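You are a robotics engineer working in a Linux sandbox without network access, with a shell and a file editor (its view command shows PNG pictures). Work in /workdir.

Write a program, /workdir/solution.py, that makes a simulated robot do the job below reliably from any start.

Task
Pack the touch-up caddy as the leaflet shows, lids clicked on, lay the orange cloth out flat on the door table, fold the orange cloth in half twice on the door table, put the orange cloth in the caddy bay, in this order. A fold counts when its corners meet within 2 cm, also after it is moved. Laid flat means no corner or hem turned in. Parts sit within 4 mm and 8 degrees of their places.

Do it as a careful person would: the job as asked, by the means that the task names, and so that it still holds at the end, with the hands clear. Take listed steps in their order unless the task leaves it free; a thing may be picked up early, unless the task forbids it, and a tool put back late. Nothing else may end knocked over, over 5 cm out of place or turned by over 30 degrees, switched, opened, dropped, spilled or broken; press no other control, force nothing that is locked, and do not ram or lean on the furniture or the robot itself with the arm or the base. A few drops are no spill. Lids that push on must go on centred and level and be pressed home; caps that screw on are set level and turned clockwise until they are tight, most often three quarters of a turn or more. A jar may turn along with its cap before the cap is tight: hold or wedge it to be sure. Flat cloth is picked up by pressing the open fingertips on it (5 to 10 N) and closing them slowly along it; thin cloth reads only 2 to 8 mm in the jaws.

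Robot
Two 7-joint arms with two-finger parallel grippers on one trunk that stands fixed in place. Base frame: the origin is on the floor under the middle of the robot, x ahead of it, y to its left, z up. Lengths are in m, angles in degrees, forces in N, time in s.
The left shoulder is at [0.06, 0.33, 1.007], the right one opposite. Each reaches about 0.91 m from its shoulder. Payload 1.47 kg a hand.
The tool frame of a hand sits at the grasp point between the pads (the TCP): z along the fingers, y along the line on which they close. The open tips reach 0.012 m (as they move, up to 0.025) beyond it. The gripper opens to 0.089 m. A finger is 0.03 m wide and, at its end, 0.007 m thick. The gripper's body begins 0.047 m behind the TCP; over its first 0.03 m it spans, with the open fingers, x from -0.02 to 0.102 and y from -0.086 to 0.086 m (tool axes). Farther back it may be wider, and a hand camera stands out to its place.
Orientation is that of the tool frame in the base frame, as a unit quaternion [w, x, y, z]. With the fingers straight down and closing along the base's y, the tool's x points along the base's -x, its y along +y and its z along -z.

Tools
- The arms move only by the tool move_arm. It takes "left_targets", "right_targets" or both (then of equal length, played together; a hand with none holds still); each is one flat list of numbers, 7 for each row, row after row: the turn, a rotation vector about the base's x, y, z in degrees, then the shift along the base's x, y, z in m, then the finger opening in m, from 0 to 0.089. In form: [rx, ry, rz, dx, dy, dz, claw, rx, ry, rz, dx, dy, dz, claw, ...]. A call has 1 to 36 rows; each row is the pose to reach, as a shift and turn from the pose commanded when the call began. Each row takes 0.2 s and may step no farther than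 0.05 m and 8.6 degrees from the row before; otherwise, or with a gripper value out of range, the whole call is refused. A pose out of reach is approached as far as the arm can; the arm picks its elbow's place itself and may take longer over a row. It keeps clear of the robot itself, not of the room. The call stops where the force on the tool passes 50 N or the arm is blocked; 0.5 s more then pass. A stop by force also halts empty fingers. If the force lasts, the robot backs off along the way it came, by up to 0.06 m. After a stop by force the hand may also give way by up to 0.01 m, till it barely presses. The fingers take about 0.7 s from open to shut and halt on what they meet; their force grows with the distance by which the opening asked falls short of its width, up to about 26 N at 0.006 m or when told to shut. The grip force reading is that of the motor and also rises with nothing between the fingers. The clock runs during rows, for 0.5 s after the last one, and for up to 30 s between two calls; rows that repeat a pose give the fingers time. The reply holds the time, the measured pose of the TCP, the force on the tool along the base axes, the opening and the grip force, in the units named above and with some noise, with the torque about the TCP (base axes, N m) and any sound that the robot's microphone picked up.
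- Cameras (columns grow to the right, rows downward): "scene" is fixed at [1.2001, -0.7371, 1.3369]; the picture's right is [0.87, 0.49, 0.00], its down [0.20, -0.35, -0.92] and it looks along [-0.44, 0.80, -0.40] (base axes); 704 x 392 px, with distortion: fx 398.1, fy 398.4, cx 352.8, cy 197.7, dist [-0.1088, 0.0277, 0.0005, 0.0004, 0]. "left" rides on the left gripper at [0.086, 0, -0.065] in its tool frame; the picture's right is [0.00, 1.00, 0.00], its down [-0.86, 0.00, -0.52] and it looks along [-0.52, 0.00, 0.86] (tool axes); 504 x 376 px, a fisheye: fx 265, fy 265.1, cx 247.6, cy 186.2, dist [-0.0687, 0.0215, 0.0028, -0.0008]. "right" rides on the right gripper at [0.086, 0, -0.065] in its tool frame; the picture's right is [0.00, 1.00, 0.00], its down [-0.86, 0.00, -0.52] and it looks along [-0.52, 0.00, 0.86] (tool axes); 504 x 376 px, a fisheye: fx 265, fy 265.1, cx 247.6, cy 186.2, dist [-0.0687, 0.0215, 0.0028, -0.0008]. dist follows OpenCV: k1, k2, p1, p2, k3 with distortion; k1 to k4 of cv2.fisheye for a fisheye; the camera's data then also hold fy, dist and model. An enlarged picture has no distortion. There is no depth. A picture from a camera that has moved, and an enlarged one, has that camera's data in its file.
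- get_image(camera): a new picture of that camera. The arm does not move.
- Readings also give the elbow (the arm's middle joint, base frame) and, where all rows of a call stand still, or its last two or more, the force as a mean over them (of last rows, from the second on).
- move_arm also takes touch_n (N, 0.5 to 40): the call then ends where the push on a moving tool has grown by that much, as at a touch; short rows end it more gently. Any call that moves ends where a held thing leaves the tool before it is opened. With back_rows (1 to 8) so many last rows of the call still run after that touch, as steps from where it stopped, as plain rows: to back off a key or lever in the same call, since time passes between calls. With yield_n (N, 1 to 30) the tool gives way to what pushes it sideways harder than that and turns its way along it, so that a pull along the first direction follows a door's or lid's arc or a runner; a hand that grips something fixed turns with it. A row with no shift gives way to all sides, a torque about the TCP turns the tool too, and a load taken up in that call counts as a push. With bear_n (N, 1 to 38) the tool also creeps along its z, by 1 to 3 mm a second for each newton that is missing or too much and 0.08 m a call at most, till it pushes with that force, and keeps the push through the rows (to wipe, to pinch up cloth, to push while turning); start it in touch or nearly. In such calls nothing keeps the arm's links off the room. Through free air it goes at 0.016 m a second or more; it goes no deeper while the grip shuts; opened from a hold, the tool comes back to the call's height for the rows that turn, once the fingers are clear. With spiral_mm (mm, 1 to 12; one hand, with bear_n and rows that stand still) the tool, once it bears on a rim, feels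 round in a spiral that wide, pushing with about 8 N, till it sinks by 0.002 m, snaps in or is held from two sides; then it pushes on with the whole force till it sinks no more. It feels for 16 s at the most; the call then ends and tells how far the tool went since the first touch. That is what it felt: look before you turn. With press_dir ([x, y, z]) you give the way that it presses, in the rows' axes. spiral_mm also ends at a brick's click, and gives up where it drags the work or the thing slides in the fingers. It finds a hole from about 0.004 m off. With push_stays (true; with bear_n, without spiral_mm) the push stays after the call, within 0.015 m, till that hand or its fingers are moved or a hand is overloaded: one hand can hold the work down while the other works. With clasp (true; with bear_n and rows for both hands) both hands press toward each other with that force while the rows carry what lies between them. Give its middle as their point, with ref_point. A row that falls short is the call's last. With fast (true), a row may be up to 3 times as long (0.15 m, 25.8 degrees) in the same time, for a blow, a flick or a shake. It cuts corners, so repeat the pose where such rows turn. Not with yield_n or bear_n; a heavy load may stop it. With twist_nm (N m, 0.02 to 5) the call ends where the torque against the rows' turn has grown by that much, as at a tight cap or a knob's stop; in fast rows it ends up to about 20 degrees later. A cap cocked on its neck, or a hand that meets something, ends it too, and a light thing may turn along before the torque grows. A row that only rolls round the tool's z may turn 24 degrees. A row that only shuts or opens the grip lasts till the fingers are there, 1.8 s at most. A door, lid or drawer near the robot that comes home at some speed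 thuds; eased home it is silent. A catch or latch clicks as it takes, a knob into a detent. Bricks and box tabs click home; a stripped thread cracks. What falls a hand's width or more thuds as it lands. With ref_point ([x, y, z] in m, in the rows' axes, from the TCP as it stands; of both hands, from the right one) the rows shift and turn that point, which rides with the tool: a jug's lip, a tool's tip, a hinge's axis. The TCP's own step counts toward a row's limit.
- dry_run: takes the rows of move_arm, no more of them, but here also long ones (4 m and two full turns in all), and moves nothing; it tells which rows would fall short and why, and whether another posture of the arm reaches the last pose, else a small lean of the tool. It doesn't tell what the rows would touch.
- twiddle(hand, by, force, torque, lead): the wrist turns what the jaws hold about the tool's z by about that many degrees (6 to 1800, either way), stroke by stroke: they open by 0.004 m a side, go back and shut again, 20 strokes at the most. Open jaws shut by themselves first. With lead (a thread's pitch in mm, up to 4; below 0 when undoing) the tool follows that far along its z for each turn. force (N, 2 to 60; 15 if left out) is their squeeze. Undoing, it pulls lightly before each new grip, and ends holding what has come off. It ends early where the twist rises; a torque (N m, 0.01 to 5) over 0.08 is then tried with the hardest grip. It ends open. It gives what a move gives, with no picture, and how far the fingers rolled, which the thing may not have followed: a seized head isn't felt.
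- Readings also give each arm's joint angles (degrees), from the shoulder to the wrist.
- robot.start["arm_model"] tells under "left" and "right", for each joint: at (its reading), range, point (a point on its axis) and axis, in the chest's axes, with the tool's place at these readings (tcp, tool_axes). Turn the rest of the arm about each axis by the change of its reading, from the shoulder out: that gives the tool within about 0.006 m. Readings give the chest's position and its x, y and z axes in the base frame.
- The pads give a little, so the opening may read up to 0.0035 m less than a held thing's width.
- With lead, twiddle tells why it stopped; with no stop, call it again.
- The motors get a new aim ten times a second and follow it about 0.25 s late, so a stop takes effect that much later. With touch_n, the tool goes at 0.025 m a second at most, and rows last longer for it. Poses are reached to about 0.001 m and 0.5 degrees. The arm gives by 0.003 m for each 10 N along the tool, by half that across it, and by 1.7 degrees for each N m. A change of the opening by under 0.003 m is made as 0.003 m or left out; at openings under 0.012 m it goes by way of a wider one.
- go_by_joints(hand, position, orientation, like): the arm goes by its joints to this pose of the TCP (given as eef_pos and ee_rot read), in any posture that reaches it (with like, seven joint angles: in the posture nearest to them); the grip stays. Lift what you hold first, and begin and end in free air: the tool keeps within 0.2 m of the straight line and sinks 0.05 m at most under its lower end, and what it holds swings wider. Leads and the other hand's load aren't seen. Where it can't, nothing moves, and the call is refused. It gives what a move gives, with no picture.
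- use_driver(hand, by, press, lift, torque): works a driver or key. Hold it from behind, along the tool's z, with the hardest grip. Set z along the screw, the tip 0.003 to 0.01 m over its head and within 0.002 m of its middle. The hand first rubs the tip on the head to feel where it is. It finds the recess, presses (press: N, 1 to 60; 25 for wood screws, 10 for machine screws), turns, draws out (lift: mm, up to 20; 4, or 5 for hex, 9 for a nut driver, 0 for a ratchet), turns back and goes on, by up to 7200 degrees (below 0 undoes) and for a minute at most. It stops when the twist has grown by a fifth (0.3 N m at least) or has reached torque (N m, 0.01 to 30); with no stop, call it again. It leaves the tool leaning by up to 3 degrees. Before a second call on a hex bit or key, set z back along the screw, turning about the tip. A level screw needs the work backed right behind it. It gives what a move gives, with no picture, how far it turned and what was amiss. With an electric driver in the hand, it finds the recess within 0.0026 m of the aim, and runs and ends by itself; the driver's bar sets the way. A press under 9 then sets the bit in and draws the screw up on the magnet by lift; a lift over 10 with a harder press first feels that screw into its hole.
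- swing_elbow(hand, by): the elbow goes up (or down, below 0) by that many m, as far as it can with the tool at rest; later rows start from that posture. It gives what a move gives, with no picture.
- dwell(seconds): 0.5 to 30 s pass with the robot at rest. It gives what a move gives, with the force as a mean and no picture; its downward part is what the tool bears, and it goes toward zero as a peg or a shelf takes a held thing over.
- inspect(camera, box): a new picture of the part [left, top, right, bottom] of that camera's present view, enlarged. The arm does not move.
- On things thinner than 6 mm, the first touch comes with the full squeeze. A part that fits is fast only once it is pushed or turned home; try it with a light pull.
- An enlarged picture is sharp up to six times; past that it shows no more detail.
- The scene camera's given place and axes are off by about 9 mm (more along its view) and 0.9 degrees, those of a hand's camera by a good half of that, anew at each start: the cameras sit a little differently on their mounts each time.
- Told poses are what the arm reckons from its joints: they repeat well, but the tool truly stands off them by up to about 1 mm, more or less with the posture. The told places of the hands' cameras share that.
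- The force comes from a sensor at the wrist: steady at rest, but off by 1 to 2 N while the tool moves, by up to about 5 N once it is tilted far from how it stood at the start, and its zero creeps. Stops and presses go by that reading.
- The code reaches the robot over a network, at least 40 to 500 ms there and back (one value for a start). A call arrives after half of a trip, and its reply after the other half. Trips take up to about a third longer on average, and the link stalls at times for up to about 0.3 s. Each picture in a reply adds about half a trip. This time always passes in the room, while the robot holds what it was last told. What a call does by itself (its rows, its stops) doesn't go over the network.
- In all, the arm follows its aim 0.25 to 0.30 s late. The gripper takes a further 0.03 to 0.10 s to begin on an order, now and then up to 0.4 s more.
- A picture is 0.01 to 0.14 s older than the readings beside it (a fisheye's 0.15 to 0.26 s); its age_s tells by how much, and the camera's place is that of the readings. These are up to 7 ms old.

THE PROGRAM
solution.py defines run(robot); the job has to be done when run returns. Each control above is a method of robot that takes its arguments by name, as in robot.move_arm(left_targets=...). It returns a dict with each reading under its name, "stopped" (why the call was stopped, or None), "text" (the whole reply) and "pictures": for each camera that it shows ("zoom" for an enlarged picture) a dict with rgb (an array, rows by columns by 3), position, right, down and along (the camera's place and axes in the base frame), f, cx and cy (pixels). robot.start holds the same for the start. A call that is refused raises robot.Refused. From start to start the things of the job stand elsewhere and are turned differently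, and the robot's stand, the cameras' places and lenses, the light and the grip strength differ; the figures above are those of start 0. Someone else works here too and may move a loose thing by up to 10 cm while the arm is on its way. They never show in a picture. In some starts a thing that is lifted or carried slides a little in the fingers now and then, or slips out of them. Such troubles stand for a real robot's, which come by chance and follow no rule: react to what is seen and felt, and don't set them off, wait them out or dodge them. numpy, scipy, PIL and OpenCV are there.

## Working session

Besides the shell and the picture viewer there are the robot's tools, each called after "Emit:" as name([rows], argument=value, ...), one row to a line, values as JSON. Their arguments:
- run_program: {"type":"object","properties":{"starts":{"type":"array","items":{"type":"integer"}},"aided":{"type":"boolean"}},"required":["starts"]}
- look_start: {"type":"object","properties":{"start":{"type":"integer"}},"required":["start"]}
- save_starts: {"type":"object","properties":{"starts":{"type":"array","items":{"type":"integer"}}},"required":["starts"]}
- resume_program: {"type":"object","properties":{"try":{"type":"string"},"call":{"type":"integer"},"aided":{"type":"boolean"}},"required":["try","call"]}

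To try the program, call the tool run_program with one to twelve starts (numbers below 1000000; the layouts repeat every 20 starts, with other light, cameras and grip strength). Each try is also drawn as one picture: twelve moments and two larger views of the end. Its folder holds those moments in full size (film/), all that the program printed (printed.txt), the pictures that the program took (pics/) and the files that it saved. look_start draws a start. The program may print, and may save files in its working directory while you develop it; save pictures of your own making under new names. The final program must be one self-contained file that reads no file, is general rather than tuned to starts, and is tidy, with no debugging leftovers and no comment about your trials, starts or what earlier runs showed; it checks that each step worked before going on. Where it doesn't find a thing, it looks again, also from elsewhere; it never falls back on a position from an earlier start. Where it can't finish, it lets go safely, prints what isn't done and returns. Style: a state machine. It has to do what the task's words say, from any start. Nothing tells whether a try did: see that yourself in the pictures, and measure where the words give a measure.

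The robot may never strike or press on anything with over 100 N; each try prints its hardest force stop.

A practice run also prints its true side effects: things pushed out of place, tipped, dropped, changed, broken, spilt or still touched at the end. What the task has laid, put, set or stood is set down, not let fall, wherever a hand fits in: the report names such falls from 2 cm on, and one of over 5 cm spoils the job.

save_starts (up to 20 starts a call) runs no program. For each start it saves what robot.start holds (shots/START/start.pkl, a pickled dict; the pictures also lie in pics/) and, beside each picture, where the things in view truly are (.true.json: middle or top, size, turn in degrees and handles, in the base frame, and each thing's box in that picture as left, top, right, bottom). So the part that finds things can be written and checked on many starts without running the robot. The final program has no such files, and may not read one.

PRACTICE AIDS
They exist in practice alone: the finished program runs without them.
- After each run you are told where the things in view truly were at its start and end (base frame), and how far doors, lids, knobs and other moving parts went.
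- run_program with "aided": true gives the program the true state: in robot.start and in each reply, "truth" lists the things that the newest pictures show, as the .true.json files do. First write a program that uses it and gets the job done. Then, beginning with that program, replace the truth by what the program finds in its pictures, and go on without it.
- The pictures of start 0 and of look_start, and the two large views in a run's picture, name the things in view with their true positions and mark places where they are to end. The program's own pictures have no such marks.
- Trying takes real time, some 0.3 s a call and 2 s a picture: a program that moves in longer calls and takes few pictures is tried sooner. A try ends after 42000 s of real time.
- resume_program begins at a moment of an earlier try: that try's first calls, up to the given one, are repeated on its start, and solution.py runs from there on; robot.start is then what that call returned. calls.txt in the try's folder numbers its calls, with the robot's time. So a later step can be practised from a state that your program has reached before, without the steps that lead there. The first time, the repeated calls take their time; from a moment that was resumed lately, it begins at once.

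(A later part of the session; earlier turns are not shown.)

```bash
cd /workdir; cat src/g_fold.py
```

```text
class Standing:
    """The states that slide the leaflet's stand out of the way and back."""

    PARKED = 0.925

    def __init__(self, job):
        self.job, self.rig, self.eye = job, job.rig, job.eye
        self.pose = self.home = self.goal = self.then = None
        self.slides = 0

    def find(self):
        """Looks for the stand where it should be, then from other places."""
        expected = self.pose if self.pose is not None else np.array([0.5, self.job.rack[1] - 0.58])
        models = [(BOARD[[3, 0, 1, 2]], 0.62, 0.58), (PLATE, 0.52, 0.84)]
        for aside, (corners, camera_x, x) in product((0, 0.15, -0.15), models[::1 if expected[0] < 0.72 else -1]):
            y = expected[1] + aside
            self.rig.go(self.rig.left, (*self.eye.pose([camera_x, y + 0.04, 1.38], 0, 25), WIDE), still=1)
            view = self.eye.look((0.65, y), (0.35, 0.42), TABLE + 0.1)
            pose = spot_stand(view, self.job.wood, corners, (x, y), (0.2, 0.2))
            dbg_stand(self, pose)  #dbg
            if pose is not None:
                self.pose = pose
                return
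        raise Trouble('the leaflet was not found')

    def note_place(self):
        self.find()
        self.home = self.pose
        return self.job.folding.find_heap

    def park(self):
        self.goal, self.then, self.slides = np.array([self.PARKED, self.home[1] + 0.015, 0]), self.job.folding.look_at_cloth, 0
        return self.check

    def bring_back(self):
        self.goal, self.then, self.slides = self.home, self.job.withdraw, 0
        return self.check

    def check(self):
        self.find()
        if length(self.pose[:2] - self.goal[:2]) < 0.02 and abs(self.pose[2] - self.goal[2]) < 6:
            return self.then
        self.slides += 1
        if self.slides > 4:
            raise Trouble('the leaflet cannot be slid')
        return self.slide

    def slide(self):
        """The right hand takes the stand by its gusset from behind and slides it along the table."""
        rig, arm = self.rig, self.rig.right
        blocked = rig.go(arm, (*gusset_hold(self.pose, 0.13), 0.06), gusset_hold(self.pose, 0.04), gusset_hold(self.pose), still=1)
        if not blocked:
            rig.go(arm, (None, None, 0), still=1)
            dbg('gusset', arm.width)  #dbg
            if 0.001 < arm.width < 0.007:
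                way = self.goal - self.pose
                aside = np.array([0, max(self.pose[1], self.goal[1]), 0])
                between = [(self.pose + share * way) * (1, 0, 1) + aside for share in (0.08, 0.92)]
                if not rig.go(arm, *map(gusset_hold, [*between, self.goal]), step=0.035):
                    self.pose = self.goal
        rig.go(arm, (None, None, 0.05), (None, None), (arm.p - 0.11 * arm.R[:, 2], None))
        if arm.p[0] > 0.6:
            rest = self.job.folding.right_rest
            rig.go(arm, (rest[0] + (0.13, 0.1, -0.02), rest[1]))
            rig.swing(arm, *rest, self.job.RIGHT_POSTURE)
        return self.check

    def is_clear_of(self, outline):
        """Whether the stand can slide away without running into the cloth."""
        return outline.rim[:, 1].min() > placed(self.home, STAND_HALF * (1, 1))[1] + 0.01


class Folding:
    """The states that lay the cloth out, fold it and put it into the bay."""

    MOST_LAYS = 22
    BITE = 0.026   # how much of the folded cloth the fingers take

    def __init__(self, job):
        self.job, self.rig, self.eye = job, job.rig, job.eye
        self.left, self.right = job.rig.arms
        self.outline = self.pinches = None
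        self.last, self.let_go_at = None, np.zeros((0, 2))   # the last kind of lay, and where it ended
        self.lays = self.square_lays = self.failures = 0
        self.folds = 0
        self.flat = self.stowed = False
        self.chance = np.random.default_rng(0)

    @property
    def y(self):
        """The middle of the room that the stand has left."""
        return self.job.standing.home[1] + 0.035

    @property
    def right_rest(self):
        return np.array([0.42, self.y - 0.4, 1.17]), tool(0, 30)

    # ---- looking

    def see(self, ys, z=TABLE):
        """The cloth's outline, from the first of these places along the table that shows all of it."""
        for y in ys:
            plans = {self.left: [(*self.eye.pose([0.52, y, 1.36], 0, 26), WIDE)]}
            if self.job.standing.pose[0] > 0.8:
                plans[self.right] = [(*self.right_rest, WIDE)]
            self.rig.move(plans, still=1)
            plan = Map(self.eye.look((0.68, y), (0.3, 0.34)), (0.68, y), (0.3, 0.34), z, 0.003)
            mask = cloth_mask(plan, self.job.wood)
            if mask.sum() * plan.cell ** 2 > 0.005 and not mask[:, :4].any() and not mask[:, -4:].any():
                low, high = plan.grid[mask > 0].min(0), plan.grid[mask > 0].max(0)
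                middle, half = (low + high) / 2, (high - low) / 2 + 0.025
                plan = Map(self.eye.look(middle, half), middle, half, z)
                self.outline = Outline(plan, cloth_mask(plan, self.job.wood))
                dbg_cloth(self)  #dbg
                return self.outline
        raise Trouble('the cloth was not found')

    def see_in_room(self):
        return self.see(self.y + np.array([0, 0.2, 0.45, -0.12]))

    # ---- pinching and letting go

    def plan(self, arm, xy, yaws, opening, inward=(0, 0)):
        floor = ground(self.job.rack, xy)
        cloud = np.vstack([self.job.packing.obstacles(), stand_cloud(self.job.standing.pose)])
        return plan_pinch(arm, xy, floor, yaws, opening, inward, cloud) if floor < RACK_TOP else None

    def pinch(self, pinches):
        """Presses the open fingertips on the cloth, closes them along it and lifts a little. Lets go again unless every hand holds."""
        rig, opening = self.rig, pinches[0].opening
        approaches = {pinch.arm: [(*pinch.arm.carrying(pinch.xy - 0.001 * pinch.tilt * along(pinch.yaw), 0.1, pinch.yaw, pinch.tilt * along(pinch.yaw)), opening),
                                  pinch.pose(0.03, opening)] for pinch in pinches}
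        if rig.move(approaches):
            self.raise_hands(pinches)
            return False
        closing = [(-0.0035, claw) for claw in np.linspace(opening, 0, int(opening / 0.0052) + 1)]
        steps = [(0.008, opening), (-0.0035, opening), *closing, (-0.0035, 0), (0.004, 0), (0.004, 0), (0.014, 0), (0.03, 0)]
        stopped = rig.move({pinch.arm: [pinch.pose(*step) for step in steps] for pinch in pinches})
        dbg('pinch', stopped, [(np.round(p.xy, 3).tolist(), round(p.yaw), p.tilt, p.arm.width) for p in pinches])  #dbg
        if stopped or min(pinch.arm.width for pinch in pinches) < HOLDING:
            self.unpinch(pinches)
            return False
        return True

    def unpinch(self, pinches):
        """A pinch played backwards: the pressing fingertips draw the gathered cloth flat again."""
        claws = np.arange(0.006, pinches[0].opening + 0.009, 0.007)
        steps = [(0.006, 0), (-0.0012, 0), *[(-0.0012, claw) for claw in claws], (-0.0012, claws[-1]), (0.02, claws[-1])]
        self.rig.move({pinch.arm: [pinch.pose(*step) for step in steps] for pinch in pinches}, step=0.03)
        self.raise_hands(pinches)

    def raise_hands(self, pinches):
        self.rig.move({pinch.arm: [(at(pinch.arm.p, TABLE + 0.13), None)] for pinch in pinches})

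    def release_at(self, arm, xy, yaw, inward, floor=TABLE, least_tilt=0):
        tilt = max(arm.least_tilt(xy - 0.03 * inward, floor, yaw), arm.least_tilt(xy, floor, yaw), least_tilt)
        return Pinch(arm, xy - ONE_LAYER / 2 * inward, floor, yaw, tilt, ONE_LAYER, inward)

    # ---- laying the cloth out

    def count_lay(self):
        self.lays += 1
        if self.lays > self.MOST_LAYS:
            raise Trouble('the cloth could not be laid out and folded neatly')

    def pinch_a_tip(self):
        """With the left hand, pinches the sharpest tip that lies far from where the cloth was last held."""
        outline = self.outline
        origin = self.let_go_at.mean(0) if len(self.let_go_at) else outline.middle
        choices = []
        for tip in outline.tips:
            yaws = [yaw for yaw in wrap(around(heading(tip.inward) + 90, 75), 180)]
            for inset in (0.03, 0.045, 0.06, 0.08):
                pinch = self.plan(self.left, tip.xy + inset * tip.inward, yaws, ONE_LAYER)
                if pinch and outline.depth(pinch.xy) > 0.006:
                    choices.append((abs(tip.angle - 92) + 1000 * inset - 400 * length(tip.xy - origin) + 15 * self.failures * self.chance.normal(), pinch))
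                    break
        if not choices:
            raise Trouble('no part of the cloth is within reach')
        pinch = min(choices, key=lambda choice: choice[0])[1]
        return self.pinch([pinch])

    def lay_from_one_hand(self, start, end):
        """Lets the cloth hang from the left hand over one spot and draws it out along the table to another."""
        arm, way = self.left, unit(end - start)
        self.rig.go(arm, arm.carrying(arm.p[:2], 0.15, heading(arm.R[:, 0])), arm.carrying((arm.p[:2] + start) / 2, 0.46, 0), arm.carrying(start, 0.46, 0), still=2)
        self.rig.go(arm, arm.carrying(start + 0.02 * way, 0.4, 0), arm.carrying(end - 0.07 * way, 0.035, 0), arm.carrying(end, 0.008, 0), step=0.04)
        self.rig.go(arm, (None, None, 0.04), (None, None), (arm.p + at(0.02 * way, 0.1), None))
        self.last, self.let_go_at = 'one hand', end[None]

    def find_heap(self):
        """Takes the cloth out of the stand's way, into the lane between the stand and the caddy."""
        lane = (self.job.standing.home[1] + STAND_HALF[1] + self.job.rack[1] - BAY_HALF[1]) / 2 + 0.01
        outline = self.see(lane + np.array([-0.05, 0.2, -0.3]))
        if self.job.standing.is_clear_of(outline):
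            return self.job.standing.park
        self.count_lay()
        if self.pinch_a_tip():
            self.lay_from_one_hand(np.array([0.43, lane]), np.array([0.84, lane]))
        else:
            self.failures += 1
        return self.find_heap

    def look_at_cloth(self):
        """Decides what the cloth needs next in order to lie flat."""
        before = self.outline.share
        outline = self.see_in_room()
        self.folds = 0
        self.flat = outline.share > 0.97 and outline.sides.min() > SIDE - 0.012 and outline.gaps.max() < 0.006 + 0.001 * self.square_lays
        if self.flat:
            return self.fold_first
        self.count_lay()
        self.failures = self.failures + 1 if abs(outline.share - before) < 0.04 else 0
        for kind, a, b in self.holds():
            if (a - b) @ (0.25, 1) < 0:
                a, b = b, a
            yaws = around(heading(a - b) - 90, 45 if kind == 'square' else 75)
            self.pinches = [self.plan(self.left, a, yaws, ONE_LAYER, b - a), self.plan(self.right, b, yaws, ONE_LAYER, a - b)]
            if all(self.pinches):
                self.last = kind
                return self.lay_from_both_hands
        return self.lay_anew

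    def holds(self):
        """Pairs of spots for the two hands, the most promising first: the ends of a hem where one shows, else those of a diagonal."""
        outline = self.outline

        def at_hem(a, b):
            way = unit(b - a)
            return a + 0.03 * way + 0.012 * turned(way, 90), b - 0.03 * way + 0.012 * turned(way, 90)

        if outline.share > 0.7:
            corners = np.where(outline.gaps[:, None] < 0.02, outline.corners, outline.nearest(outline.corners))
            just_held = (length(corners[:, None] - self.let_go_at) < 0.08).any(1) & (self.last != 'one hand')

            def doubt(i):
                return max(outline.gaps[i - 1], outline.gaps[i], 0.022) + 0.008 * just_held[[i - 1, i]].sum() + 0.025 * abs(unit(corners[i] - corners[i - 1])[0])

            for i in sorted(range(4), key=lambda i: doubt(i) + 0.004 * self.failures * self.chance.normal()):
                if max(outline.gaps[i - 1], outline.gaps[i]) < 0.05:
                    yield 'square', *at_hem(corners[i - 1], corners[i])
        for doubt, a, b in sorted(outline.hems(), key=lambda hem: hem[0]):
            if doubt < (7 if self.last == 'diagonal' else 2.2) and self.last != 'hem':
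                yield 'hem', *at_hem(a, b)
        a, b = outline.ends()
        if length(b - a) > 0.335 and self.last != 'diagonal':
            yield 'diagonal', a + 0.03 * unit(b - a), b - 0.03 * unit(b - a)

    def lay_anew(self):
        if self.pinch_a_tip():
            self.lay_from_one_hand(np.array([0.59, self.y + 0.28]), np.array([0.59, self.y - 0.18]))
        return self.look_at_cloth

    def pair(self, middle, angle, apart, height, yaws=(-90, -90), lean=(0, 0)):
        """Poses of both hands on a line at that angle, the left one ahead. Their yaws count from the line; near the parked stand they lean away from it."""
        spots = middle + np.outer((1, -1), apart / 2 * along(angle))
        return {arm: arm.carrying(xy, height, angle + yaw, (max(lean[0], 250 * (xy[0] - 0.66)), lean[1]))
                for arm, xy, yaw in zip(self.rig.arms, spots, yaws)}

    def carry(self, pairs, **options):
        return self.rig.move({arm: [pair[arm] for pair in pairs] for arm in self.rig.arms}, **options)

    def lay_from_both_hands(self):
        """Hangs the cloth from both hands, pulls it taut and draws it out on the table, the same face up."""
        rig, (a, b) = self.rig, (pinch.held for pinch in self.pinches)
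        if not self.pinch(self.pinches):
            self.last = None
            return self.look_at_cloth
        angle, apart, middle = heading(a - b), length(a - b) - 0.008, (a + b) / 2
        toward_robot = (self.outline.middle - middle) @ along(angle - 90) > -0.02
        top, height = np.array([0.69 if toward_robot else 0.5, self.y]), 0.27 if self.last == 'diagonal' else 0.335
        outward = np.array([10.0, 0])
        self.carry([self.pair((middle + top) / 2, (angle + 90) / 2, apart, 0.6 * height, lean=outward), self.pair(top, 90, apart, height, lean=2 * outward)], still=1)
        before, spread = self.left.p[1] - self.right.p[1], np.array([0, (0.38 - apart) / 2, 0])
        if min(self.left.width, self.right.width) > HOLDING:
            rig.move({self.left: [(self.left.p + spread, None)], self.right: [(self.right.p - spread, None)]}, step=0.02, touch_n=2)
            apart += self.left.p[1] - self.right.p[1] - before - 0.003
        dbg('taut', self.last, toward_robot, round(apart, 3), self.left.width, self.right.width)  #dbg
        drop = 0.3 if apart < 0.26 else 0.24
        way = np.array([-1.0 if toward_robot else 1.0, 0])
        start, end = np.array([0.605, self.y]) + np.outer((-1, 1), way) * (drop / 2 + 0.012)
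        start, end = (start, end) if toward_robot else (start - 0.018 * way, end - 0.018 * way)
        path = [(start, drop + 0.03)] * 3 + [(start + 0.012 * way, drop), (end - 0.03 * way, 0.022), (end, 0.008)]
        self.carry([self.pair(xy, 90, apart, height, lean=outward) for xy, height in path], step=0.04)
        self.let_go_at = end + np.outer((1, -1), (0, apart / 2))
        self.unpinch([self.release_at(arm, xy, 0, unit(end - xy), least_tilt=0 if toward_robot else 8) for arm, xy in zip(rig.arms, self.let_go_at)])
        self.square_lays += self.last == 'square'
        return self.look_at_cloth

    # ---- folding

    def fold(self, facing, opening, yaws, angle, crease):
        """Lifts the cloth by its midline, so that the halves hang together, turns that line to `angle` and draws the cloth out with its crease at a spot."""
        a, b = self.outline.midline(facing)
        line, way = heading(a - b), along(angle + 90)
        a, b = a - HALF_FINGER * along(line), b + HALF_FINGER * along(line)
        pinches = [self.plan(arm, xy, [line + yaw], opening) for arm, xy, yaw in zip(self.rig.arms, (a, b), yaws)]
        if not all(pinches) or not self.pinch(pinches):
            return False

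        def pair(xy, angle, height, lean=0):
            return self.pair(xy, angle, length(a - b) - 0.001, height, yaws, -lean * along(angle + 90))

        drop, middle = (SIDE - opening) / 2, (a + b) / 2
        end = crease - opening / 2 * way
        start = end - (drop + 0.065) * way
        lift = [pair(middle + share * (start - middle), line + share * (angle - line), drop + 0.03) for share in (0, 1 / 3, 2 / 3, 1)]
        self.carry(lift, step=0.025, still=2)
        dbg_shot(self, 'up', start)  #dbg
        lay = [(drop + 0.06, drop + 0.01, 0), (drop + 0.005, drop - 0.015, 10), (0.04, 0.028, 30), (0, 0.011, 35)]
        self.carry([pair(end - back * way, angle, height, lean) for back, height, lean in lay], step=0.025)
        dbg('folded', self.left.width, self.right.width)  #dbg
        self.leave_crease(self.rig.arms, way)
        self.last, self.let_go_at = None, np.zeros((0, 2))
        return True

    def leave_crease(self, arms, way):
        """Opens the fingers a little and draws them off the crease, which they tip over."""
        leaving = [(0.004, 0, 0.012), (0.01, 0, 0.018), (0.024, 0.006, 0.018), (0.045, 0.025, 0.018), (0.04, 0.06, 0.018)]
        self.rig.move({arm: [(arm.p + at(ahead * way, rise), None, claw) for ahead, rise, claw in leaving] for arm in arms})

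    def fold_first(self):
        if self.fold(90, 0.05, (0, 0), 30, np.array([0.583, self.y - 0.015]) + SIDE / 4 * along(120)):
            return self.check_first_fold
        self.count_lay()
        return self.lay_anew if self.chance.random() < 0.3 else self.look_at_cloth

    def check_first_fold(self):
        outline = self.see_in_room()
        short, long = np.sort(outline.sides).reshape(2, 2)
        if abs(outline.share - 0.5) < 0.05 and short.max() < SIDE / 2 + 0.018 and abs(long - SIDE).max() < 0.02 and outline.gaps.max() < 0.014:
            self.folds = 1
            return self.fold_second
        return self.look_at_cloth

    def fold_second(self):
        if self.fold(120, ALL_LAYERS, (0, -180), 90, np.array([TABLE_NEAR + 0.04, self.y - 0.03])):
            return self.check_second_fold
        self.count_lay()
        return self.check_first_fold

    def check_second_fold(self):
        outline = self.see_in_room()
        if abs(outline.share - 0.26) < 0.04 and abs(outline.sides - SIDE / 2).max() < 0.025:
            self.folds = 2
            return self.take_folded
        return self.look_at_cloth

    # ---- into the bay

    def take_folded(self):
        """One finger slides the folded cloth until its crease stands over the table's edge; the other one closes on it from below."""
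        rig, arm, opening = self.rig, self.left, 0.06
        crease = self.outline.midline(180)[0]
        first = crease + (self.BITE, 0)
        edge = np.array([table_edge(self.eye.look((TABLE_NEAR, crease[1]), (0.04, 0.21)), crease[1]) + 0.003, crease[1]])
        dbg('edge', edge, first)  #dbg

        def pose(xy, height, lean, claw):
            R = Rot.from_euler('y', -lean, degrees=True).as_matrix() @ tool(90)
            return at(xy, TABLE + height) - tip_length(claw) * R[:, 2] - claw / 2 * R[:, 1], R, claw

        if rig.go(arm, pose(first, 0.12, 0, opening), pose(first, 0.035, 0, opening)):
            raise Trouble('the folded cloth is out of reach')
        slide = [pose(first, height, 0, opening) for height in (0.015, 0.004, 0)] + [pose(xy, 0, 0, opening) for xy in np.linspace(first, edge, 7)]
        scoop = [pose(edge, 0.001, lean, opening) for lean in range(0, 36, 7)] + [pose(edge, 0.001, 35, claw) for claw in np.linspace(opening, 0.022, 6)]
        stopped = rig.go(arm, *slide, *scoop, pose(edge, 0.006, 35, 0.014), pose(edge, 0.009, 35, 0.006), *[pose(edge, 0.01, 35, 0)] * 3)
        dbg('scoop', stopped, arm.width, arm.force)  #dbg
        dbg_shot(self, 'scooped', first, 0.12, 0.9)  #dbg
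        if stopped or arm.width < 2 * HOLDING:
            rig.go(arm, pose(edge, 0.012, 35, opening), pose(edge, 0.012, 0, opening), pose(edge, 0.1, 0, opening))
            self.count_lay()
            return self.check_second_fold
        return self.stow

    def stow(self):
        """Hangs the folded cloth from the hand and draws it over the bay's side wall, so that its loose corners trail."""
        rig, arm, rack, drop = self.rig, self.left, self.job.rack, SIDE / 2 - self.BITE
        way, floor = along(rack[2] + 90), BAY_FLOOR - TABLE
        end = placed(rack, BAY_MIDDLE) + (drop - SIDE / 4 + 0.002) * way
        start, lifted = end - (drop + 0.11) * way, arm.p[:2] + (drop + 0.02, 0)
        rig.go(arm, arm.carrying(arm.p[:2] + (0.6 * drop, 0), 0.8 * drop, 90, (20, 0)), arm.carrying(lifted, drop + 0.03, 90), step=0.025)
        dbg_shot(self, 'lifted', arm.p)  #dbg
        rig.go(arm, *[arm.carrying(lifted + share * (start - lifted), drop + 0.03, 90 + share * (rack[2] - 90)) for share in (1 / 3, 2 / 3, 1)], step=0.025, still=2)
        dbg_shot(self, 'over', start)  #dbg
        lay = [(drop + 0.1, drop + 0.02, 0), (drop + 0.02, drop - 0.005, 10), (0.04, floor + 0.035, 25), (0, floor + 0.013, 30)]
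        rig.go(arm, *[arm.carrying(end - back * way, height, rack[2], -lean * way) for back, height, lean in lay], step=0.02)
        dbg('stowed', arm.width)  #dbg
        dbg_shot(self, 'laid', end, 0.14, 0.9)  #dbg
        rig.go(arm, *[(arm.p + at(ahead * way, rise), None, claw) for ahead, rise, claw in ((0.002, 0, 0.012), (0.008, 0.001, 0.016), (0.02, 0.012, 0.016), (0.035, 0.035, 0.016), (0.04, 0.12, 0.016))])
        return self.check_bay

    def check_bay(self):
        rack = self.job.rack
        outline = self.see(rack[1] + np.array([0, -0.3, -0.55]), BAY_FLOOR + 0.004)
        inside = (abs(own(rack, outline.rim) - BAY_MIDDLE) < BAY_HALF + 0.006).all()
        self.stowed = inside and abs(outline.share - 0.25) < 0.05
        return self.job.standing.bring_back if self.stowed else self.look_at_cloth
```

```bash
cd /workdir; for s in 21 26; do echo "=== $s"; awk '/^> note_place/{exit} {print}' runs/023_start$s/log.txt | cut -c1-220 | head -75; done
```

```text
=== 21
> get_ready 0.0
rack [0.655 0.681 0.068] [0.004 0.    0.002 0.004 0.009 0.002] 1.0055999999999998
   rack [0.158 0.481 0.124] 1.0
loose [('lid', 'black', [0.529, 0.749, 0.0]), ('lid', 'black', [0.531, 0.613, 0.0]), ('lid', 'black', [0.531, 0.681, 0.0]), ('jar', 'white', [0.473, 0.747, 0.0]), ('jar', 'sage', [0.471, 0.613, 0.0]), ('jar', 'walnut', [
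   rack [-0.058 -0.204 -0.114] 1.0
== stick white 31.8
   at [0.589 0.682 0.119] room 0.0024 0 6 0.003 0.11929961025485625 ([0.59, 0.68, 0.892], 90.0, 0)
   held False 0.0481 [-0.456  0.677 -0.391] [ 0.2 -0.1  0.2]
   peck [0. 0.] [0.624 0.341 0.098] 0.0481 ["stopped in row 2 (left hand): the force on the tool changed by as much as was asked; the commanded pose now lies on the row's line, as far along as the tool got"]
   peck [0.  0.8] [ 0.239  0.496 -0.002] 0.0481 ["stopped in row 2 (left hand): the force on the tool changed by as much as was asked; the commanded pose now lies on the row's line, as far along as the tool got"]
   peck [-0.  -0.8] [-0.177 -0.404 -3.002] 0.0481 ["stopped in row 2 (left hand): the force on the tool changed by as much as was asked; the commanded pose now lies on the row's line, as far along as the tool got"]
   rack [ 0.001 -0.38  -0.062] 0.99
   seated [ 0.407 -0.214] -0.005141417800757608
== stick sage 52.2
   at [ 0.62   0.719 -2.187] room 0.0026 0 9 -0.009 -2.1871954714592334 ([0.62, 0.719, 0.892], -92.0, 0)
   held False 0.0481 [-0.25  -0.053  0.734] [0.4 0.1 0.4]
   peck [0. 0.] [1.009 0.71  0.001] 0.0481 ["stopped in row 2 (left hand): the force on the tool changed by as much as was asked; the commanded pose now lies on the row's line, as far along as the tool got"]
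   peck [0.  0.8] [ 0.593 -0.33  -0.15 ] 0.0481 ["stopped in row 2 (left hand): the force on the tool changed by as much as was asked; the commanded pose now lies on the row's line, as far along as the tool got"]
   peck [-0.  -0.8] [ 0.451  0.549 -3.525] 0.0481 []
   rack [-0.061  0.122  0.011] 0.95
   seated [-0.475  0.701] 0.14105112914987217
== stick walnut 73.8
   at [ 0.589  0.613 -0.054] room 0.0093 90 39 0.012 89.94573032682396 ([0.59, 0.612, 0.892], 90.0, 0)
   held False 0.0143 [-0.153 -0.4   -0.932] [0.  0.  0.5]
   peck [0. 0.] [-0.181 -0.033 -2.694] 0.0143 []
   rack [-0.109  0.232  0.093] 0.94
   seated [ 0.856 -0.565] 0.4983738982922148
== jar white 90.9
   at [ 0.47   0.749 -0.035] room 0.0081 0 0 0.0 0.0 ([0.47, 0.748, 0.906], 90.0, 0)
   held False 0.0348 [-0.183  0.031  0.064] [0.2 0.2 1.6]
   peck [0. 0.] [  0.733   0.229 -18.4  ] 0.0348 []
   rack [ 0.138  0.045 -0.086] 0.97
   seated [ 0.104 -0.09 ] -0.02600681598948995
== jar sage 109.5
   at [ 0.471  0.613 -0.019] room 0.0075 0 3 0.0 0.0 ([0.47, 0.612, 0.906], 90.0, 0)
   held False 0.0348 [-0.713  0.574 -0.236] [ 0.   0.2 -0.5]
  !move 120.1 {'left': array([ 0.,  0., -0.])} ['stopped in row 11 (left hand): the held thing left the tool; the commanded pose is now the measured one']
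   CARRY stopped in row 11 (left hand): the held thing left the tool; the commanded pose is now the measured one 0.0259
   PUT BACK 0.0259
   rack [-0.369 -0.63   0.07 ] 0.79
loose [('lid', 'black', [0.531, 0.614, 0.0]), ('lid', 'black', [0.529, 0.75, 0.0]), ('lid', 'black', [0.529, 0.682, 0.0]), ('jar', 'sage', [0.649, 0.681, 0.0]), ('jar', 'walnut', [0.471, 0.682, 0.0]), ('marker', 'walnut'
   rack [ 0.248  0.81  -0.137] 0.98
== jar sage 127.9
   GONE
   rack [ 0.515 -0.13   0.303] 0.78
loose [('lid', 'black', [0.531, 0.614, 0.0]), ('lid', 'black', [0.531, 0.75, 0.0]), ('lid', 'black', [0.531, 0.682, 0.0]), ('jar', 'sage', [0.649, 0.682, 0.0]), ('jar', 'walnut', [0.471, 0.682, 0.0]), ('marker', 'walnut'
   rack [-0.404  0.208 -0.168] 0.95
== jar sage 134.4
   GONE
   rack [-0.071 -0.938 -0.01 ] 0.8
loose [('lid', 'black', [0.531, 0.614, 0.0]), ('lid', 'black', [0.529, 0.748, 0.0]), ('lid', 'black', [0.531, 0.682, 0.0]), ('jar', 'sage', [0.649, 0.68, 0.0]), ('jar', 'walnut', [0.471, 0.682, 0.0]), ('marker', 'walnut'
   rack [ 0.337  0.866 -0.095] 0.98
== jar sage 141.1
   GONE
   rack [-0.008 -1.261  0.925] 0.66
loose [('lid', 'black', [0.529, 0.748, 0.0]), ('lid', 'black', [0.529, 0.614, 0.0]), ('lid', 'black', [0.529, 0.682, 0.0]), ('jar', 'sage', [0.649, 0.68, 0.0]), ('jar', 'walnut', [0.469, 0.682, 0.0]), ('marker', 'walnut'
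   rack [-0.075  1.13  -0.854] 0.96
== jar sage 147.8
   GONE
   rack [-0.49  -0.805  0.233] 0.78
loose [('lid', 'black', [0.529, 0.748, 0.0]), ('lid', 'black', [0.529, 0.614, 0.0]), ('lid', 'black', [0.529, 0.682, 0.0]), ('jar', 'sage', [0.649, 0.681, 0.0]), ('jar', 'walnut', [0.469, 0.682, 0.0]), ('marker', 'walnut
   rack [ 0.137  1.162 -0.221] 0.98
== jar sage 154.6
   GONE
   rack [-0.261 -1.105  0.081] 0.8
loose [('lid', 'black', [0.531, 0.614, 0.0]), ('lid', 'black', [0.529, 0.748, 0.0]), ('lid', 'black', [0.531, 0.682, 0.0]), ('jar', 'sage', [0.649, 0.68, 0.0]), ('jar', 'walnut', [0.471, 0.682, 0.0]), ('marker', 'walnut'
   rack [ 0.417  1.118 -0.151] 0.96
== jar walnut 161.4
   at [0.47  0.681 0.689] room 0.0077 0 12 0.0 0.0 ([0.47, 0.68, 0.906], 90.0, 0)
   held False 0.0348 [-0.182  0.178 -1.226] [ 0.1  0.1 -0.4]
  !move 170.8 {'left': array([-114.,  -42.,   55.])} ['stopped in row 6 (left hand): the held thing left the tool; the commanded pose is now the measured one']
   CARRY stopped in row 6 (left hand): the held thing left the tool; the commanded pose is now the measured one 0.0259
   PUT BACK 0.0259
   rack [-0.405 -1.089  0.229] 0.82
loose [('lid', 'black', [0.529, 0.748, 0.0]), ('lid', 'black', [0.531, 0.614, 0.0]), ('lid', 'black', [0.529, 0.68, 0.0]), ('jar', 'sage', [0.649, 0.68, 0.0]), ('jar', 'walnut', [0.473, 0.712, 0.0]), ('marker', 'walnut',
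=== 26
> get_ready 0.0
rack [0.655 0.681 0.05 ] [-0.002 -0.004 -0.002 -0.011  0.001  0.005] 1.0055999999999998
   rack [-0.182  0.038  0.052] 1.0
loose [('lid', 'black', [0.529, 0.749, 0.0]), ('lid', 'black', [0.529, 0.613, 0.0]), ('lid', 'black', [0.529, 0.681, 0.0]), ('jar', 'white', [0.473, 0.747, 0.0]), ('jar', 'sage', [0.471, 0.613, 0.0]), ('jar', 'walnut', [
   rack [-0.112 -0.116 -0.073] 1.0
== stick white 39.0
   at [0.59  0.681 0.154] room 0.0031 0 6 0.003 0.15416506150056364 ([0.59, 0.68, 0.892], 90.0, 0)
   held False 0.048 [0.035 0.306 0.709] [ 0.4  0.4 -0.4]
   peck [0. 0.] [0.152 0.815 0.   ] 0.048 ["stopped in row 2 (left hand): the force on the tool changed by as much as was asked; the commanded pose now lies on the row's line, as far along as the tool got"]
   peck [0.  0.8] [0.253 0.415 0.   ] 0.048 ["stopped in row 2 (left hand): the force on the tool changed by as much as was asked; the commanded pose now lies on the row's line, as far along as the tool got"]
   peck [-0.  -0.8] [-0.248 -0.185 -3.6  ] 0.048 []
   rack [ 0.383  0.142 -0.09 ] 1.0
   seated [-0.017 -1.211] 0.060421194438347925
== stick sage 65.5
   at [  0.596   0.739 -73.774] room 0.0086 90 24 0.006 16.226100274343764 ([0.596, 0.738, 0.892], 16.0, 0)
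   held False 0.0144 [ 0.151 -0.404  0.275] [ 1.4  0.8 -0.2]
   peck [0. 0.] [ 0.052  0.515 -3.696] 0.0144 []
   rack [-0.329  0.205  0.102] 0.94
   seated [0.331 0.032] -0.11771982768580358
== stick walnut 87.0
   at [0.59  0.613 0.852] room 0.0090 90 39 0.012 90.85169442959932 ([0.59, 0.612, 0.892], 90.0, 0)
   held False 0.0144 [0.297 0.305 0.368] [-1.8 -0.5  0.8]
   peck [0. 0.] [-0.119  0.278 -3.679] 0.0144 []
   rack [ 0.391 -0.457 -0.106] 0.94
   seated [0.444 0.145] 0.21706914182438197
== jar white 110.1
   at [0.47  0.749 0.001] room 0.0062 0 0 0.0 15.0 ([0.47, 0.748, 0.906], 90.0, 0)
   held False 0.0348 [-0.989  0.246 -1.036] [-0.3  0.2  0.3]
   peck [0. 0.] [  0.406   0.029 -18.899] 0.0348 []
   rack [-0.179  0.403  0.087] 0.97
   seated [ 0.016 -0.07 ] -0.025191768157498018
== jar sage 133.9
   at [0.468 0.613 0.033] room 0.0062 0 3 0.0 15.0 ([0.47, 0.612, 0.906], 90.0, 0)
   held False 0.0344 [-0.169 -0.921  0.364] [0.  0.5 0.1]
   peck [0. 0.] [1.359 1.697 1.495] 0.0344 []
   peck [0.  0.8] [ 1.059  0.097 -0.305] 0.0344 ["stopped in row 3 (left hand): the force on the tool changed by as much as was asked; the commanded pose now lies on the row's line, as far along as the tool got"]
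   peck [-0.  -0.8] [ 1.119  0.284 -0.413] 0.0344 []
   peck [0.8 0. ] [ 0.028  0.572 -0.616] 0.0344 ["stopped in row 3 (left hand): the force on the tool changed by as much as was asked; the commanded pose now lies on the row's line, as far along as the tool got"]
   peck [-0.8  0. ] [ 0.928  0.172 -1.316] 0.0344 ["stopped in row 3 (left hand): the force on the tool changed by as much as was asked; the commanded pose now lies on the row's line, as far along as the tool got"]
   peck [0.99 0.99] [-0.57  -1.006 -1.513] 0.0344 ["stopped in row 3 (left hand): the force on the tool changed by as much as was asked; the commanded pose now lies on the row's line, as far along as the tool got"]
   peck [-0.99 -0.99] [1.509 1.274 0.087] 0.0344 []
   peck [-0.99  0.99] [ 0.418 -0.818 -2.016] 0.0344 ["stopped in row 3 (left hand): the force on the tool changed by as much as was asked; the commanded pose now lies on the row's line, as far along as the tool got"]
   peck [ 0.99 -0.99] [-0.375  0.054 -1.116] 0.0344 ["stopped in row 3 (left hand): the force on the tool changed by as much as was asked; the commanded pose now lies on the row's line, as far along as the tool got"]
   PUT BACK 0.0344
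  !move 190.3 {'left': array([187.,  66.,  61.])} []
   CARRY fell short 0.0344
  !move 192.3 {'left': array([ -1.,  -0., -27.])} []
  !move 193.8 {'left': array([ 157.,   -3., -187.])} []
   rack [ 0.016  0.576 -0.296] 0.67
loose [('lid', 'black', [0.535, 0.617, 0.0]), ('lid', 'black', [0.535, 0.681, 0.0]), ('lid', 'black', [0.533, 0.747, 0.0]), ('jar', 'sage', [0.667, 0.684, 0.0]), ('marker', 'walnut', [0.535, 0.655, 0.0])]
   rack [ 0.591 -0.347  0.293] 0.96
== jar sage 197.8
   GONE
   rack [-0.362 -0.285  0.099] 0.76
loose [('lid', 'black', [0.529, 0.681, 0.0]), ('lid', 'black', [0.529, 0.749, 0.0]), ('lid', 'black', [0.529, 0.613, 0.0]), ('jar', 'sage', [0.65, 0.681, 0.0]), ('jar', 'walnut', [0.469, 0.681, 0.0]), ('marker', 'walnut'
   rack [ 0.028  0.458 -0.165] 0.98
== jar sage 207.2
   GONE
   rack [-0.193 -0.496  0.149] 0.74
loose [('lid', 'black', [0.529, 0.748, 0.0]), ('lid', 'black', [0.529, 0.614, 0.0]), ('lid', 'black', [0.529, 0.682, 0.0]), ('jar', 'sage', [0.649, 0.682, 0.0]), ('jar', 'walnut', [0.471, 0.682, 0.0]), ('marker', 'walnut
   rack [ 0.091  0.328 -0.083] 0.98
== jar sage 217.3
   GONE
   rack [-0.134 -0.454  0.119] 0.75
loose [('lid', 'black', [0.529, 0.613, 0.0]), ('lid', 'black', [0.529, 0.681, 0.0]), ('lid', 'black', [0.529, 0.749, 0.0]), ('jar', 'sage', [0.649, 0.681, 0.0]), ('jar', 'walnut', [0.471, 0.681, 0.0]), ('marker', 'walnut
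   rack [ 0.451  0.286 -0.166] 0.98
== jar sage 226.9
   GONE
   rack [-0.171 -0.154  0.148] 0.72
loose [('lid', 'black', [0.529, 0.749, 0.0]), ('lid', 'black', [0.529, 0.681, 0.0]), ('lid', 'black', [0.529, 0.613, 0.0]), ('jar', 'sage', [0.65, 0.681, 0.0]), ('jar', 'walnut', [0.469, 0.681, 0.0]), ('marker', 'walnut'
   rack [-0.075  0.344 -0.164] 0.97
== jar sage 236.6
   GONE
   rack [-0.403 -0.278  0.144] 0.74
loose [('lid', 'black', [0.529, 0.749, 0.0]), ('lid', 'black', [0.529, 0.613, 0.0]), ('lid', 'black', [0.529, 0.681, 0.0]), ('jar', 'sage', [0.649, 0.682, 0.0]), ('jar', 'walnut', [0.469, 0.681, 0.0]), ('marker', 'walnut
```

```bash
cd /workdir; ls runs/023_start21 | head -50; ls runs/023_start21/pics | head; ls dev tmp; nproc; free -g
```

```text
calls.txt
film
film.png
log.txt
pics
printed.txt
see00.png
see01.png
see02.png
see03.png
see04.png
see05.png
see06.png
see07.png
see08.png
see09.png
see10.png
see11.png
see12.png
see13.png
solution.py
000_left.json
000_left.png
000_right.json
000_right.png
000_scene.json
000_scene.png
006_zoom.json
006_zoom.png
009_zoom.json
009_zoom.png
dev:
base.py
cloth.py
dbg.py
e1.py
e2.py
e3.py
e4.py
e5.py
e6.py
e7.py
e8.py
e9.py
job_pack.py
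kin.py
lab.py
motion.py
pack.py
rows.py
sheet.py
util.py
vis.py
x1.py
x2.py
x3.py
x4.py
x5.py
x6.py

tmp:
cal16.npy
cal3.npy
cal4.npy
cal8.npy
fake.py
k1.py
scenes0.png
scenes1.png
see00.png
see01.png
see02.png
see03.png
see04.png
t1.py
t10.py
t11.py
t2.py
t3.py
t4.py
t5.py
t6.py
t7.py
t8.py
t9.py
z.png
2
               total        used        free      shared  buff/cache   available
Mem:               3           0           3           0           0           3
Swap:              0           0           0
```

```bash
cd /workdir; awk '$2+0>130 || 1' runs/023_start26/calls.txt | sed -n '1,3p;85,135p' | cut -c1-260
```

```text
1 2.9 s move_arm
2 7.6 s go_by_joints
3 11.7 s go_by_joints
85 161.6 s move_arm
86 162.8 s move_arm
87 164.0 s move_arm
88 165.6 s move_arm
89 166.7 s move_arm
90 167.9 s move_arm
91 169.5 s move_arm
92 170.8 s move_arm
93 172.0 s move_arm
94 173.7 s move_arm
95 174.9 s move_arm
96 176.8 s move_arm
97 179.1 s move_arm
98 180.3 s move_arm
99 181.6 s move_arm
100 183.2 s move_arm
101 184.6 s move_arm
102 185.7 s move_arm
103 187.3 s move_arm
104 188.6 s move_arm
105 190.3 s move_arm
106 192.3 s move_arm
107 193.8 s move_arm
108 194.3 s inspect
109 197.8 s move_arm
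110 198.3 s inspect
111 200.2 s move_arm
112 200.7 s inspect
113 203.3 s move_arm
114 203.8 s inspect
115 207.2 s move_arm
116 207.8 s inspect
117 209.9 s move_arm
118 210.4 s inspect
119 213.2 s move_arm
120 213.7 s inspect
121 217.3 s move_arm
122 217.8 s inspect
123 219.7 s move_arm
124 220.2 s inspect
125 222.9 s move_arm
126 223.3 s inspect
127 226.9 s move_arm
128 227.3 s inspect
129 229.2 s move_arm
130 229.7 s inspect
131 232.5 s move_arm
132 232.9 s inspect
133 236.6 s move_arm
134 237.2 s inspect
135 239.1 s move_arm
```

```bash
cd /workdir; for s in 22 32 29 37; do echo "=== $s"; awk '/^> note_place/{exit} {print}' runs/023_start$s/log.txt | grep -v "   rack" | sed 's/stopped in row \(.\) (left hand): the force on the tool changed.*/TOUCH/' | cut -c1-170 | tail -42; done
```

```text
=== 22
   seated [ 0.324 -0.139] 0.004626100135070033
== stick sage 69.1
   at [ 0.603  0.72  69.915] room -0.0035 90 15 0.012 -20.084607294066302 ([0.603, 0.72, 0.892], 160.0, 0)
   nudge [-0.008 -0.013  0.   ] [ 0.451 -0.084 -0.083] [-0.3  0.1  1.1]
   nudged [ -6.749 -12.584   0.117] [-0.2  0.8  2.3]
loose [('lid', 'black', [0.53, 0.698, 0.0]), ('lid', 'black', [0.53, 0.562, 0.0]), ('lid', 'black', [0.53, 0.63, 0.0]), ('jar', 'white', [0.47, 0.696, 0.0]), ('jar', 'sag
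== stick sage 85.1
   at [ 0.596  0.707 70.67 ] room 0.0034 90 15 0.006 -19.329950688434792 ([0.595, 0.707, 0.892], 160.0, 0)
   held False 0.0143 [-0.783  0.587 -0.263] [-0.1  0.3  0.9]
   peck [0. 0.] [-0.111  0.35   0.101] 0.0143 ["TOUCH
   peck [0.  0.8] [ 0.492  0.15  -0.199] 0.0143 ["TOUCH
   peck [-0.  -0.8] [ 0.086 -0.25  -0.199] 0.0143 ["TOUCH
   peck [0.8 0. ] [ 0.289 -0.153 -0.099] 0.0143 ["TOUCH
   peck [-0.8  0. ] [-0.111  0.953 -3.899] 0.0143 []
   seated [ 0.476 -0.681] 0.049301578773963683
== jar sage 116.0
   at [ 0.47   0.562 -0.041] room 0.0064 0 0 0.0 15.0 ([0.47, 0.562, 0.906], 90.0, 0)
   held False 0.0348 [0.456 0.19  0.164] [-0.2  0.3  0.7]
  !move 126.9 {'left': array([-84., -31.,  54.])} ['stopped in row 7 (left hand): the held thing left the tool; the commanded pose is now the measured one']
   CARRY stopped in row 7 (left hand): the held thing left the tool; the commanded pose is now the measured one 0.0268
   PUT BACK 0.0268
loose [('lid', 'black', [0.53, 0.698, 0.0]), ('lid', 'black', [0.592, 0.72, 0.0]), ('lid', 'black', [0.524, 0.572, 0.0]), ('jar', 'white', [0.472, 0.696, 0.0]), ('jar', '
== jar white 133.9
   at [ 0.471  0.698 -0.001] room 0.0085 0 0 0.0 0.0 ([0.47, 0.698, 0.906], 90.0, 0)
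   held False 0.0348 [-0.399  0.46   0.964] [-0.2  0.3  0.5]
   peck [0. 0.] [  0.115  -0.342 -18.197] 0.0348 []
   seated [ 0.286 -0.727] -0.3870011034058791
== jar walnut 153.3
   at [ 0.469  0.63  -0.01 ] room 0.0129 0 6 0.0 15.0 ([0.468, 0.631, 0.906], 91.0, 0)
   held False 0.0343 [-0.391 -0.902 -0.369] [-0.2  0.   0.7]
   peck [0. 0.] [ -0.614   0.295 -18.511] 0.0343 []
   seated [ 0.139 -0.583] -0.3060555938893543
loose [('lid', 'black', [0.524, 0.572, 0.0]), ('lid', 'black', [0.532, 0.698, 0.0]), ('lid', 'black', [0.594, 0.722, 0.0]), ('marker', 'walnut', [0.516, 0.676, 0.0])]
loose [('lid', 'black', [0.531, 0.696, 0.0]), ('lid', 'black', [0.523, 0.572, 0.0]), ('lid', 'black', [0.399, 0.312, 0.0]), ('marker', 'walnut', [0.517, 0.64, 0.0])]
loose [('lid', 'black', [0.53, 0.696, 0.0]), ('lid', 'black', [0.522, 0.57, 0.0]), ('lid', 'black', [0.592, 0.72, 0.0]), ('marker', 'walnut', [0.516, 0.658, 0.0])]
ERROR Traceback (most recent call last):
  File "solution.py", line 1494, in run
    state = state()
  File "solution.py", line 863, in choose_part
    raise Trouble(f'the {waiting[0].colour} {waiting[0].kind.name} could not be packed')
<run_path>.Trouble: the sage jar could not be packed

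=== 32
   PUT BACK 0.0272
loose [('lid', 'black', [0.528, 0.698, 0.0]), ('lid', 'black', [0.528, 0.564, 0.0]), ('lid', 'black', [0.528, 0.63, 0.0]), ('jar', 'white', [0.464, 0.692, 0.0]), ('jar', 
== jar sage 200.8
   at [ 0.467  0.561 -0.117] room 0.0063 0 0 0.0 15.0 ([0.47, 0.562, 0.906], 90.0, 0)
   held False 0.0343 [-0.044  0.054  0.064] [0.1 0.  0.2]
   peck [0. 0.] [  0.018   0.044 -19.099] 0.0343 []
   seated [-0.733 -0.417] 5.9258911065777085
== jar walnut 223.0
   at [0.47  0.629 0.112] room 0.0071 0 6 0.0 105.0 ([0.47, 0.63, 0.906], 90.0, 0)
   held False 0.0343 [ 0.61  -0.565 -1.369] [ 0.3 -0.2  0.3]
   peck [0. 0.] [  0.004   0.49  -18.898] 0.0343 []
   seated [-1.877  0.11 ] 0.12182262810156885
== jar white 246.4
   at [ 0.461  0.692 -2.499] room 0.0075 0 0 0.0 15.0 ([0.462, 0.693, 0.906], 93.0, 0)
   held False 0.0343 [-0.467  0.064 -1.636] [-0.1  0.2  0.3]
  !move 260.1 {'left': array([ 1.,  0., 46.])} ['stopped in row 11 (left hand): the held thing left the tool; the commanded pose is now the measured one']
   CARRY stopped in row 11 (left hand): the held thing left the tool; the commanded pose is now the measured one 0.0269
   PUT BACK 0.0269
loose [('lid', 'black', [0.528, 0.697, 0.0]), ('lid', 'black', [0.528, 0.563, 0.0]), ('lid', 'black', [0.528, 0.629, 0.0]), ('jar', 'white', [0.552, 0.597, 0.0]), ('marke
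== jar white 268.5
   at [0.557 0.593 0.007] room 0.0113 0 0 0.0 15.0 ([0.559, 0.594, 0.903], 60.0, 90)
   held False 0.0485 [ 0.087 -0.678  0.064] [-0.1  0.2  0.1]
loose [('lid', 'black', [0.528, 0.698, 0.0]), ('lid', 'black', [0.53, 0.562, 0.0]), ('lid', 'black', [0.53, 0.63, 0.0]), ('jar', 'white', [0.562, 0.594, 0.0]), ('marker',
== jar white 286.1
   at [  0.562   0.592 -17.896] room 0.0113 0 0 0.0 15.0 ([0.559, 0.595, 0.902], 61.0, 90)
   held False 0.0479 [0.093 0.931 0.164] [0.  0.  0.3]
loose [('lid', 'black', [0.528, 0.698, 0.0]), ('lid', 'black', [0.53, 0.63, 0.0]), ('lid', 'black', [0.53, 0.562, 0.0]), ('jar', 'white', [0.554, 0.598, 0.0]), ('marker',
== jar white 304.0
   at [ 0.56   0.591 -3.991] room 0.0113 0 0 0.0 15.0 ([0.56, 0.594, 0.902], 61.0, 90)
   held False 0.0479 [-0.432  0.619  0.664] [ 0.  -0.1  0.3]
loose [('lid', 'black', [0.528, 0.697, 0.0]), ('lid', 'black', [0.53, 0.561, 0.0]), ('lid', 'black', [0.53, 0.629, 0.0]), ('jar', 'white', [0.554, 0.597, 0.0]), ('marker'
== jar white 321.9
   at [  0.556   0.593 -19.245] room 0.0113 0 0 0.0 15.0 ([0.56, 0.593, 0.902], 62.0, 90)
   held False 0.0476 [ 0.447  0.323 -0.036] [-0.1 -0.3 -0.1]
loose [('lid', 'black', [0.528, 0.697, 0.0]), ('lid', 'black', [0.53, 0.561, 0.0]), ('lid', 'black', [0.53, 0.629, 0.0]), ('jar', 'white', [0.554, 0.599, 0.0]), ('marker'
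ERROR Traceback (most recent call last):
  File "solution.py", line 1494, in run
    state = state()
  File "solution.py", line 863, in choose_part
    raise Trouble(f'the {waiting[0].colour} {waiting[0].kind.name} could not be packed')
<run_path>.Trouble: the white jar could not be packed

=== 29
  !move 127.2 {'left': array([107., 110., -10.])} []
   GONE
  !move 128.3 {'left': array([ 194.,   -4., -165.])} []
loose [('lid', 'black', [0.53, 0.649, 0.0]), ('lid', 'black', [0.532, 0.579, 0.0]), ('lid', 'black', [0.532, 0.511, 0.0]), ('jar', 'white', [0.472, 0.649, 0.0]), ('jar', 
  !move 131.3 {'left': array([59.,  6., 19.])} []
== stick walnut 131.3
  !move 132.6 {'left': array([293.,  86.,  18.])} []
   at [  0.437   0.509 -61.442] room -0.0075 90 21 0.012 28.557606456603835 ([0.47, 0.512, 0.906], 90.0, 0)
  !move 134.4 {'left': array([ 191.,   -1., -162.])} []
loose [('lid', 'black', [0.533, 0.647, 0.0]), ('lid', 'black', [0.533, 0.581, 0.0]), ('jar', 'white', [0.473, 0.647, 0.0]), ('jar', 'sage', [0.473, 0.513, 0.0]), ('jar', 
  !move 136.8 {'left': array([57.,  7., 21.])} []
== stick walnut 136.8
  !move 138.2 {'left': array([284.,  86.,  21.])} []
   at [  0.448   0.515 -61.614] room -0.0070 90 21 -0.0 28.385967961764493 ([0.47, 0.512, 0.906], 90.0, 0)
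  !move 140.0 {'left': array([ 191.,   -0., -158.])} []
loose [('lid', 'black', [0.533, 0.647, 0.0]), ('lid', 'black', [0.533, 0.581, 0.0]), ('lid', 'black', [0.535, 0.511, 0.0]), ('jar', 'white', [0.473, 0.647, 0.0]), ('jar',
  !move 142.4 {'left': array([55.,  7., 24.])} []
== stick walnut 142.4
  !move 143.8 {'left': array([283.,  84.,  25.])} []
   at [  0.445   0.514 -62.121] room -0.0075 90 21 0.003 27.87911289333036 ([0.47, 0.512, 0.906], 90.0, 0)
  !move 145.1 {'left': array([ 189.,    0., -155.])} []
loose [('lid', 'black', [0.533, 0.647, 0.0]), ('lid', 'black', [0.533, 0.581, 0.0]), ('lid', 'black', [0.535, 0.513, 0.0]), ('jar', 'white', [0.473, 0.647, 0.0]), ('jar',
  !move 147.2 {'left': array([54.,  8., 27.])} []
== stick walnut 147.2
  !move 148.5 {'left': array([280.,  85.,  27.])} []
   at [  0.444   0.514 -61.586] room -0.0078 90 18 0.003 28.41401660674255 ([0.47, 0.512, 0.906], 90.0, 0)
  !move 150.3 {'left': array([ 189.,    1., -153.])} []
loose [('lid', 'black', [0.533, 0.648, 0.0]), ('lid', 'black', [0.533, 0.58, 0.0]), ('jar', 'white', [0.473, 0.648, 0.0]), ('jar', 'sage', [0.473, 0.514, 0.0]), ('jar', '
  !move 152.7 {'left': array([53.,  8., 29.])} []
== stick walnut 152.7
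  !move 154.2 {'left': array([282.,  81.,  30.])} []
   at [  0.444   0.514 -59.795] room -0.0079 90 18 0.003 30.20523123921697 ([0.47, 0.512, 0.906], 90.0, 0)
  !move 156.0 {'left': array([ 186.,    2., -150.])} []
loose [('lid', 'black', [0.533, 0.649, 0.0]), ('lid', 'black', [0.531, 0.581, 0.0]), ('jar', 'white', [0.473, 0.647, 0.0]), ('jar', 'sage', [0.471, 0.513, 0.0]), ('jar', 
  !move 158.7 {'left': array([52.,  9., 32.])} []
ERROR Traceback (most recent call last):
  File "solution.py", line 1494, in run
    state = state()
  File "solution.py", line 863, in choose_part
    raise Trouble(f'the {waiting[0].colour} {waiting[0].kind.name} could not be packed')
<run_path>.Trouble: the walnut stick could not be packed

=== 37
   PUT BACK 0.0147
  !move 293.5 {'left': array([ 1., -0., 49.])} []
   CARRY fell short 0.0147
  !move 295.1 {'left': array([  0.,   0., -27.])} []
loose [('marker', 'walnut', [0.609, 0.695, 0.0])]
== marker walnut 300.4
   at [ 0.61   0.696 -0.   ] room 0.0119 0 9 0.0 15.0 ([0.611, 0.696, 0.921], 88.0, 0)
   held False 0.0147 [ 1.124 -0.025  0.137] [ 0.2 -0.6  0.2]
  !move 309.7 {'left': array([-45., -21.,  28.])} []
   CARRY fell short 0.0147
   PUT BACK 0.0147
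  !move 310.7 {'left': array([-1., -1., 50.])} []
   CARRY fell short 0.0147
  !move 312.3 {'left': array([ -1.,  -0., -28.])} []
loose [('marker', 'walnut', [0.609, 0.696, 0.0])]
== marker walnut 318.4
   at [ 0.61   0.696 -0.   ] room 0.0120 0 9 0.0 15.0 ([0.61, 0.695, 0.921], 98.0, 0)
   held False 0.0147 [-0.322 -0.267  0.137] [-0.1 -0.7  0. ]
  !move 328.7 {'left': array([-44., -20.,  29.])} []
   CARRY fell short 0.0147
   PUT BACK 0.0147
  !move 329.7 {'left': array([ 2.,  0., 50.])} []
   CARRY fell short 0.0147
  !move 331.3 {'left': array([ -1.,  -1., -28.])} []
loose [('marker', 'walnut', [0.609, 0.696, 0.0])]
== marker walnut 337.3
   at [ 0.611  0.696 -0.   ] room 0.0117 0 9 0.0 15.0 ([0.612, 0.696, 0.921], 86.0, 0)
   held False 0.0147 [-0.355 -0.039  1.037] [-0.1 -0.4 -0.1]
  !move 346.0 {'left': array([-43., -20.,  28.])} []
   CARRY fell short 0.0147
   PUT BACK 0.0147
  !move 347.0 {'left': array([-0., -0., 49.])} []
   CARRY fell short 0.0147
  !move 348.6 {'left': array([ -1.,  -1., -27.])} []
loose [('marker', 'walnut', [0.609, 0.694, 0.0])]
ERROR Traceback (most recent call last):
  File "solution.py", line 1494, in run
    state = state()
  File "solution.py", line 863, in choose_part
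    raise Trouble(f'the {waiting[0].colour} {waiting[0].kind.name} could not be packed')
<run_path>.Trouble: the walnut marker could not be packed
```

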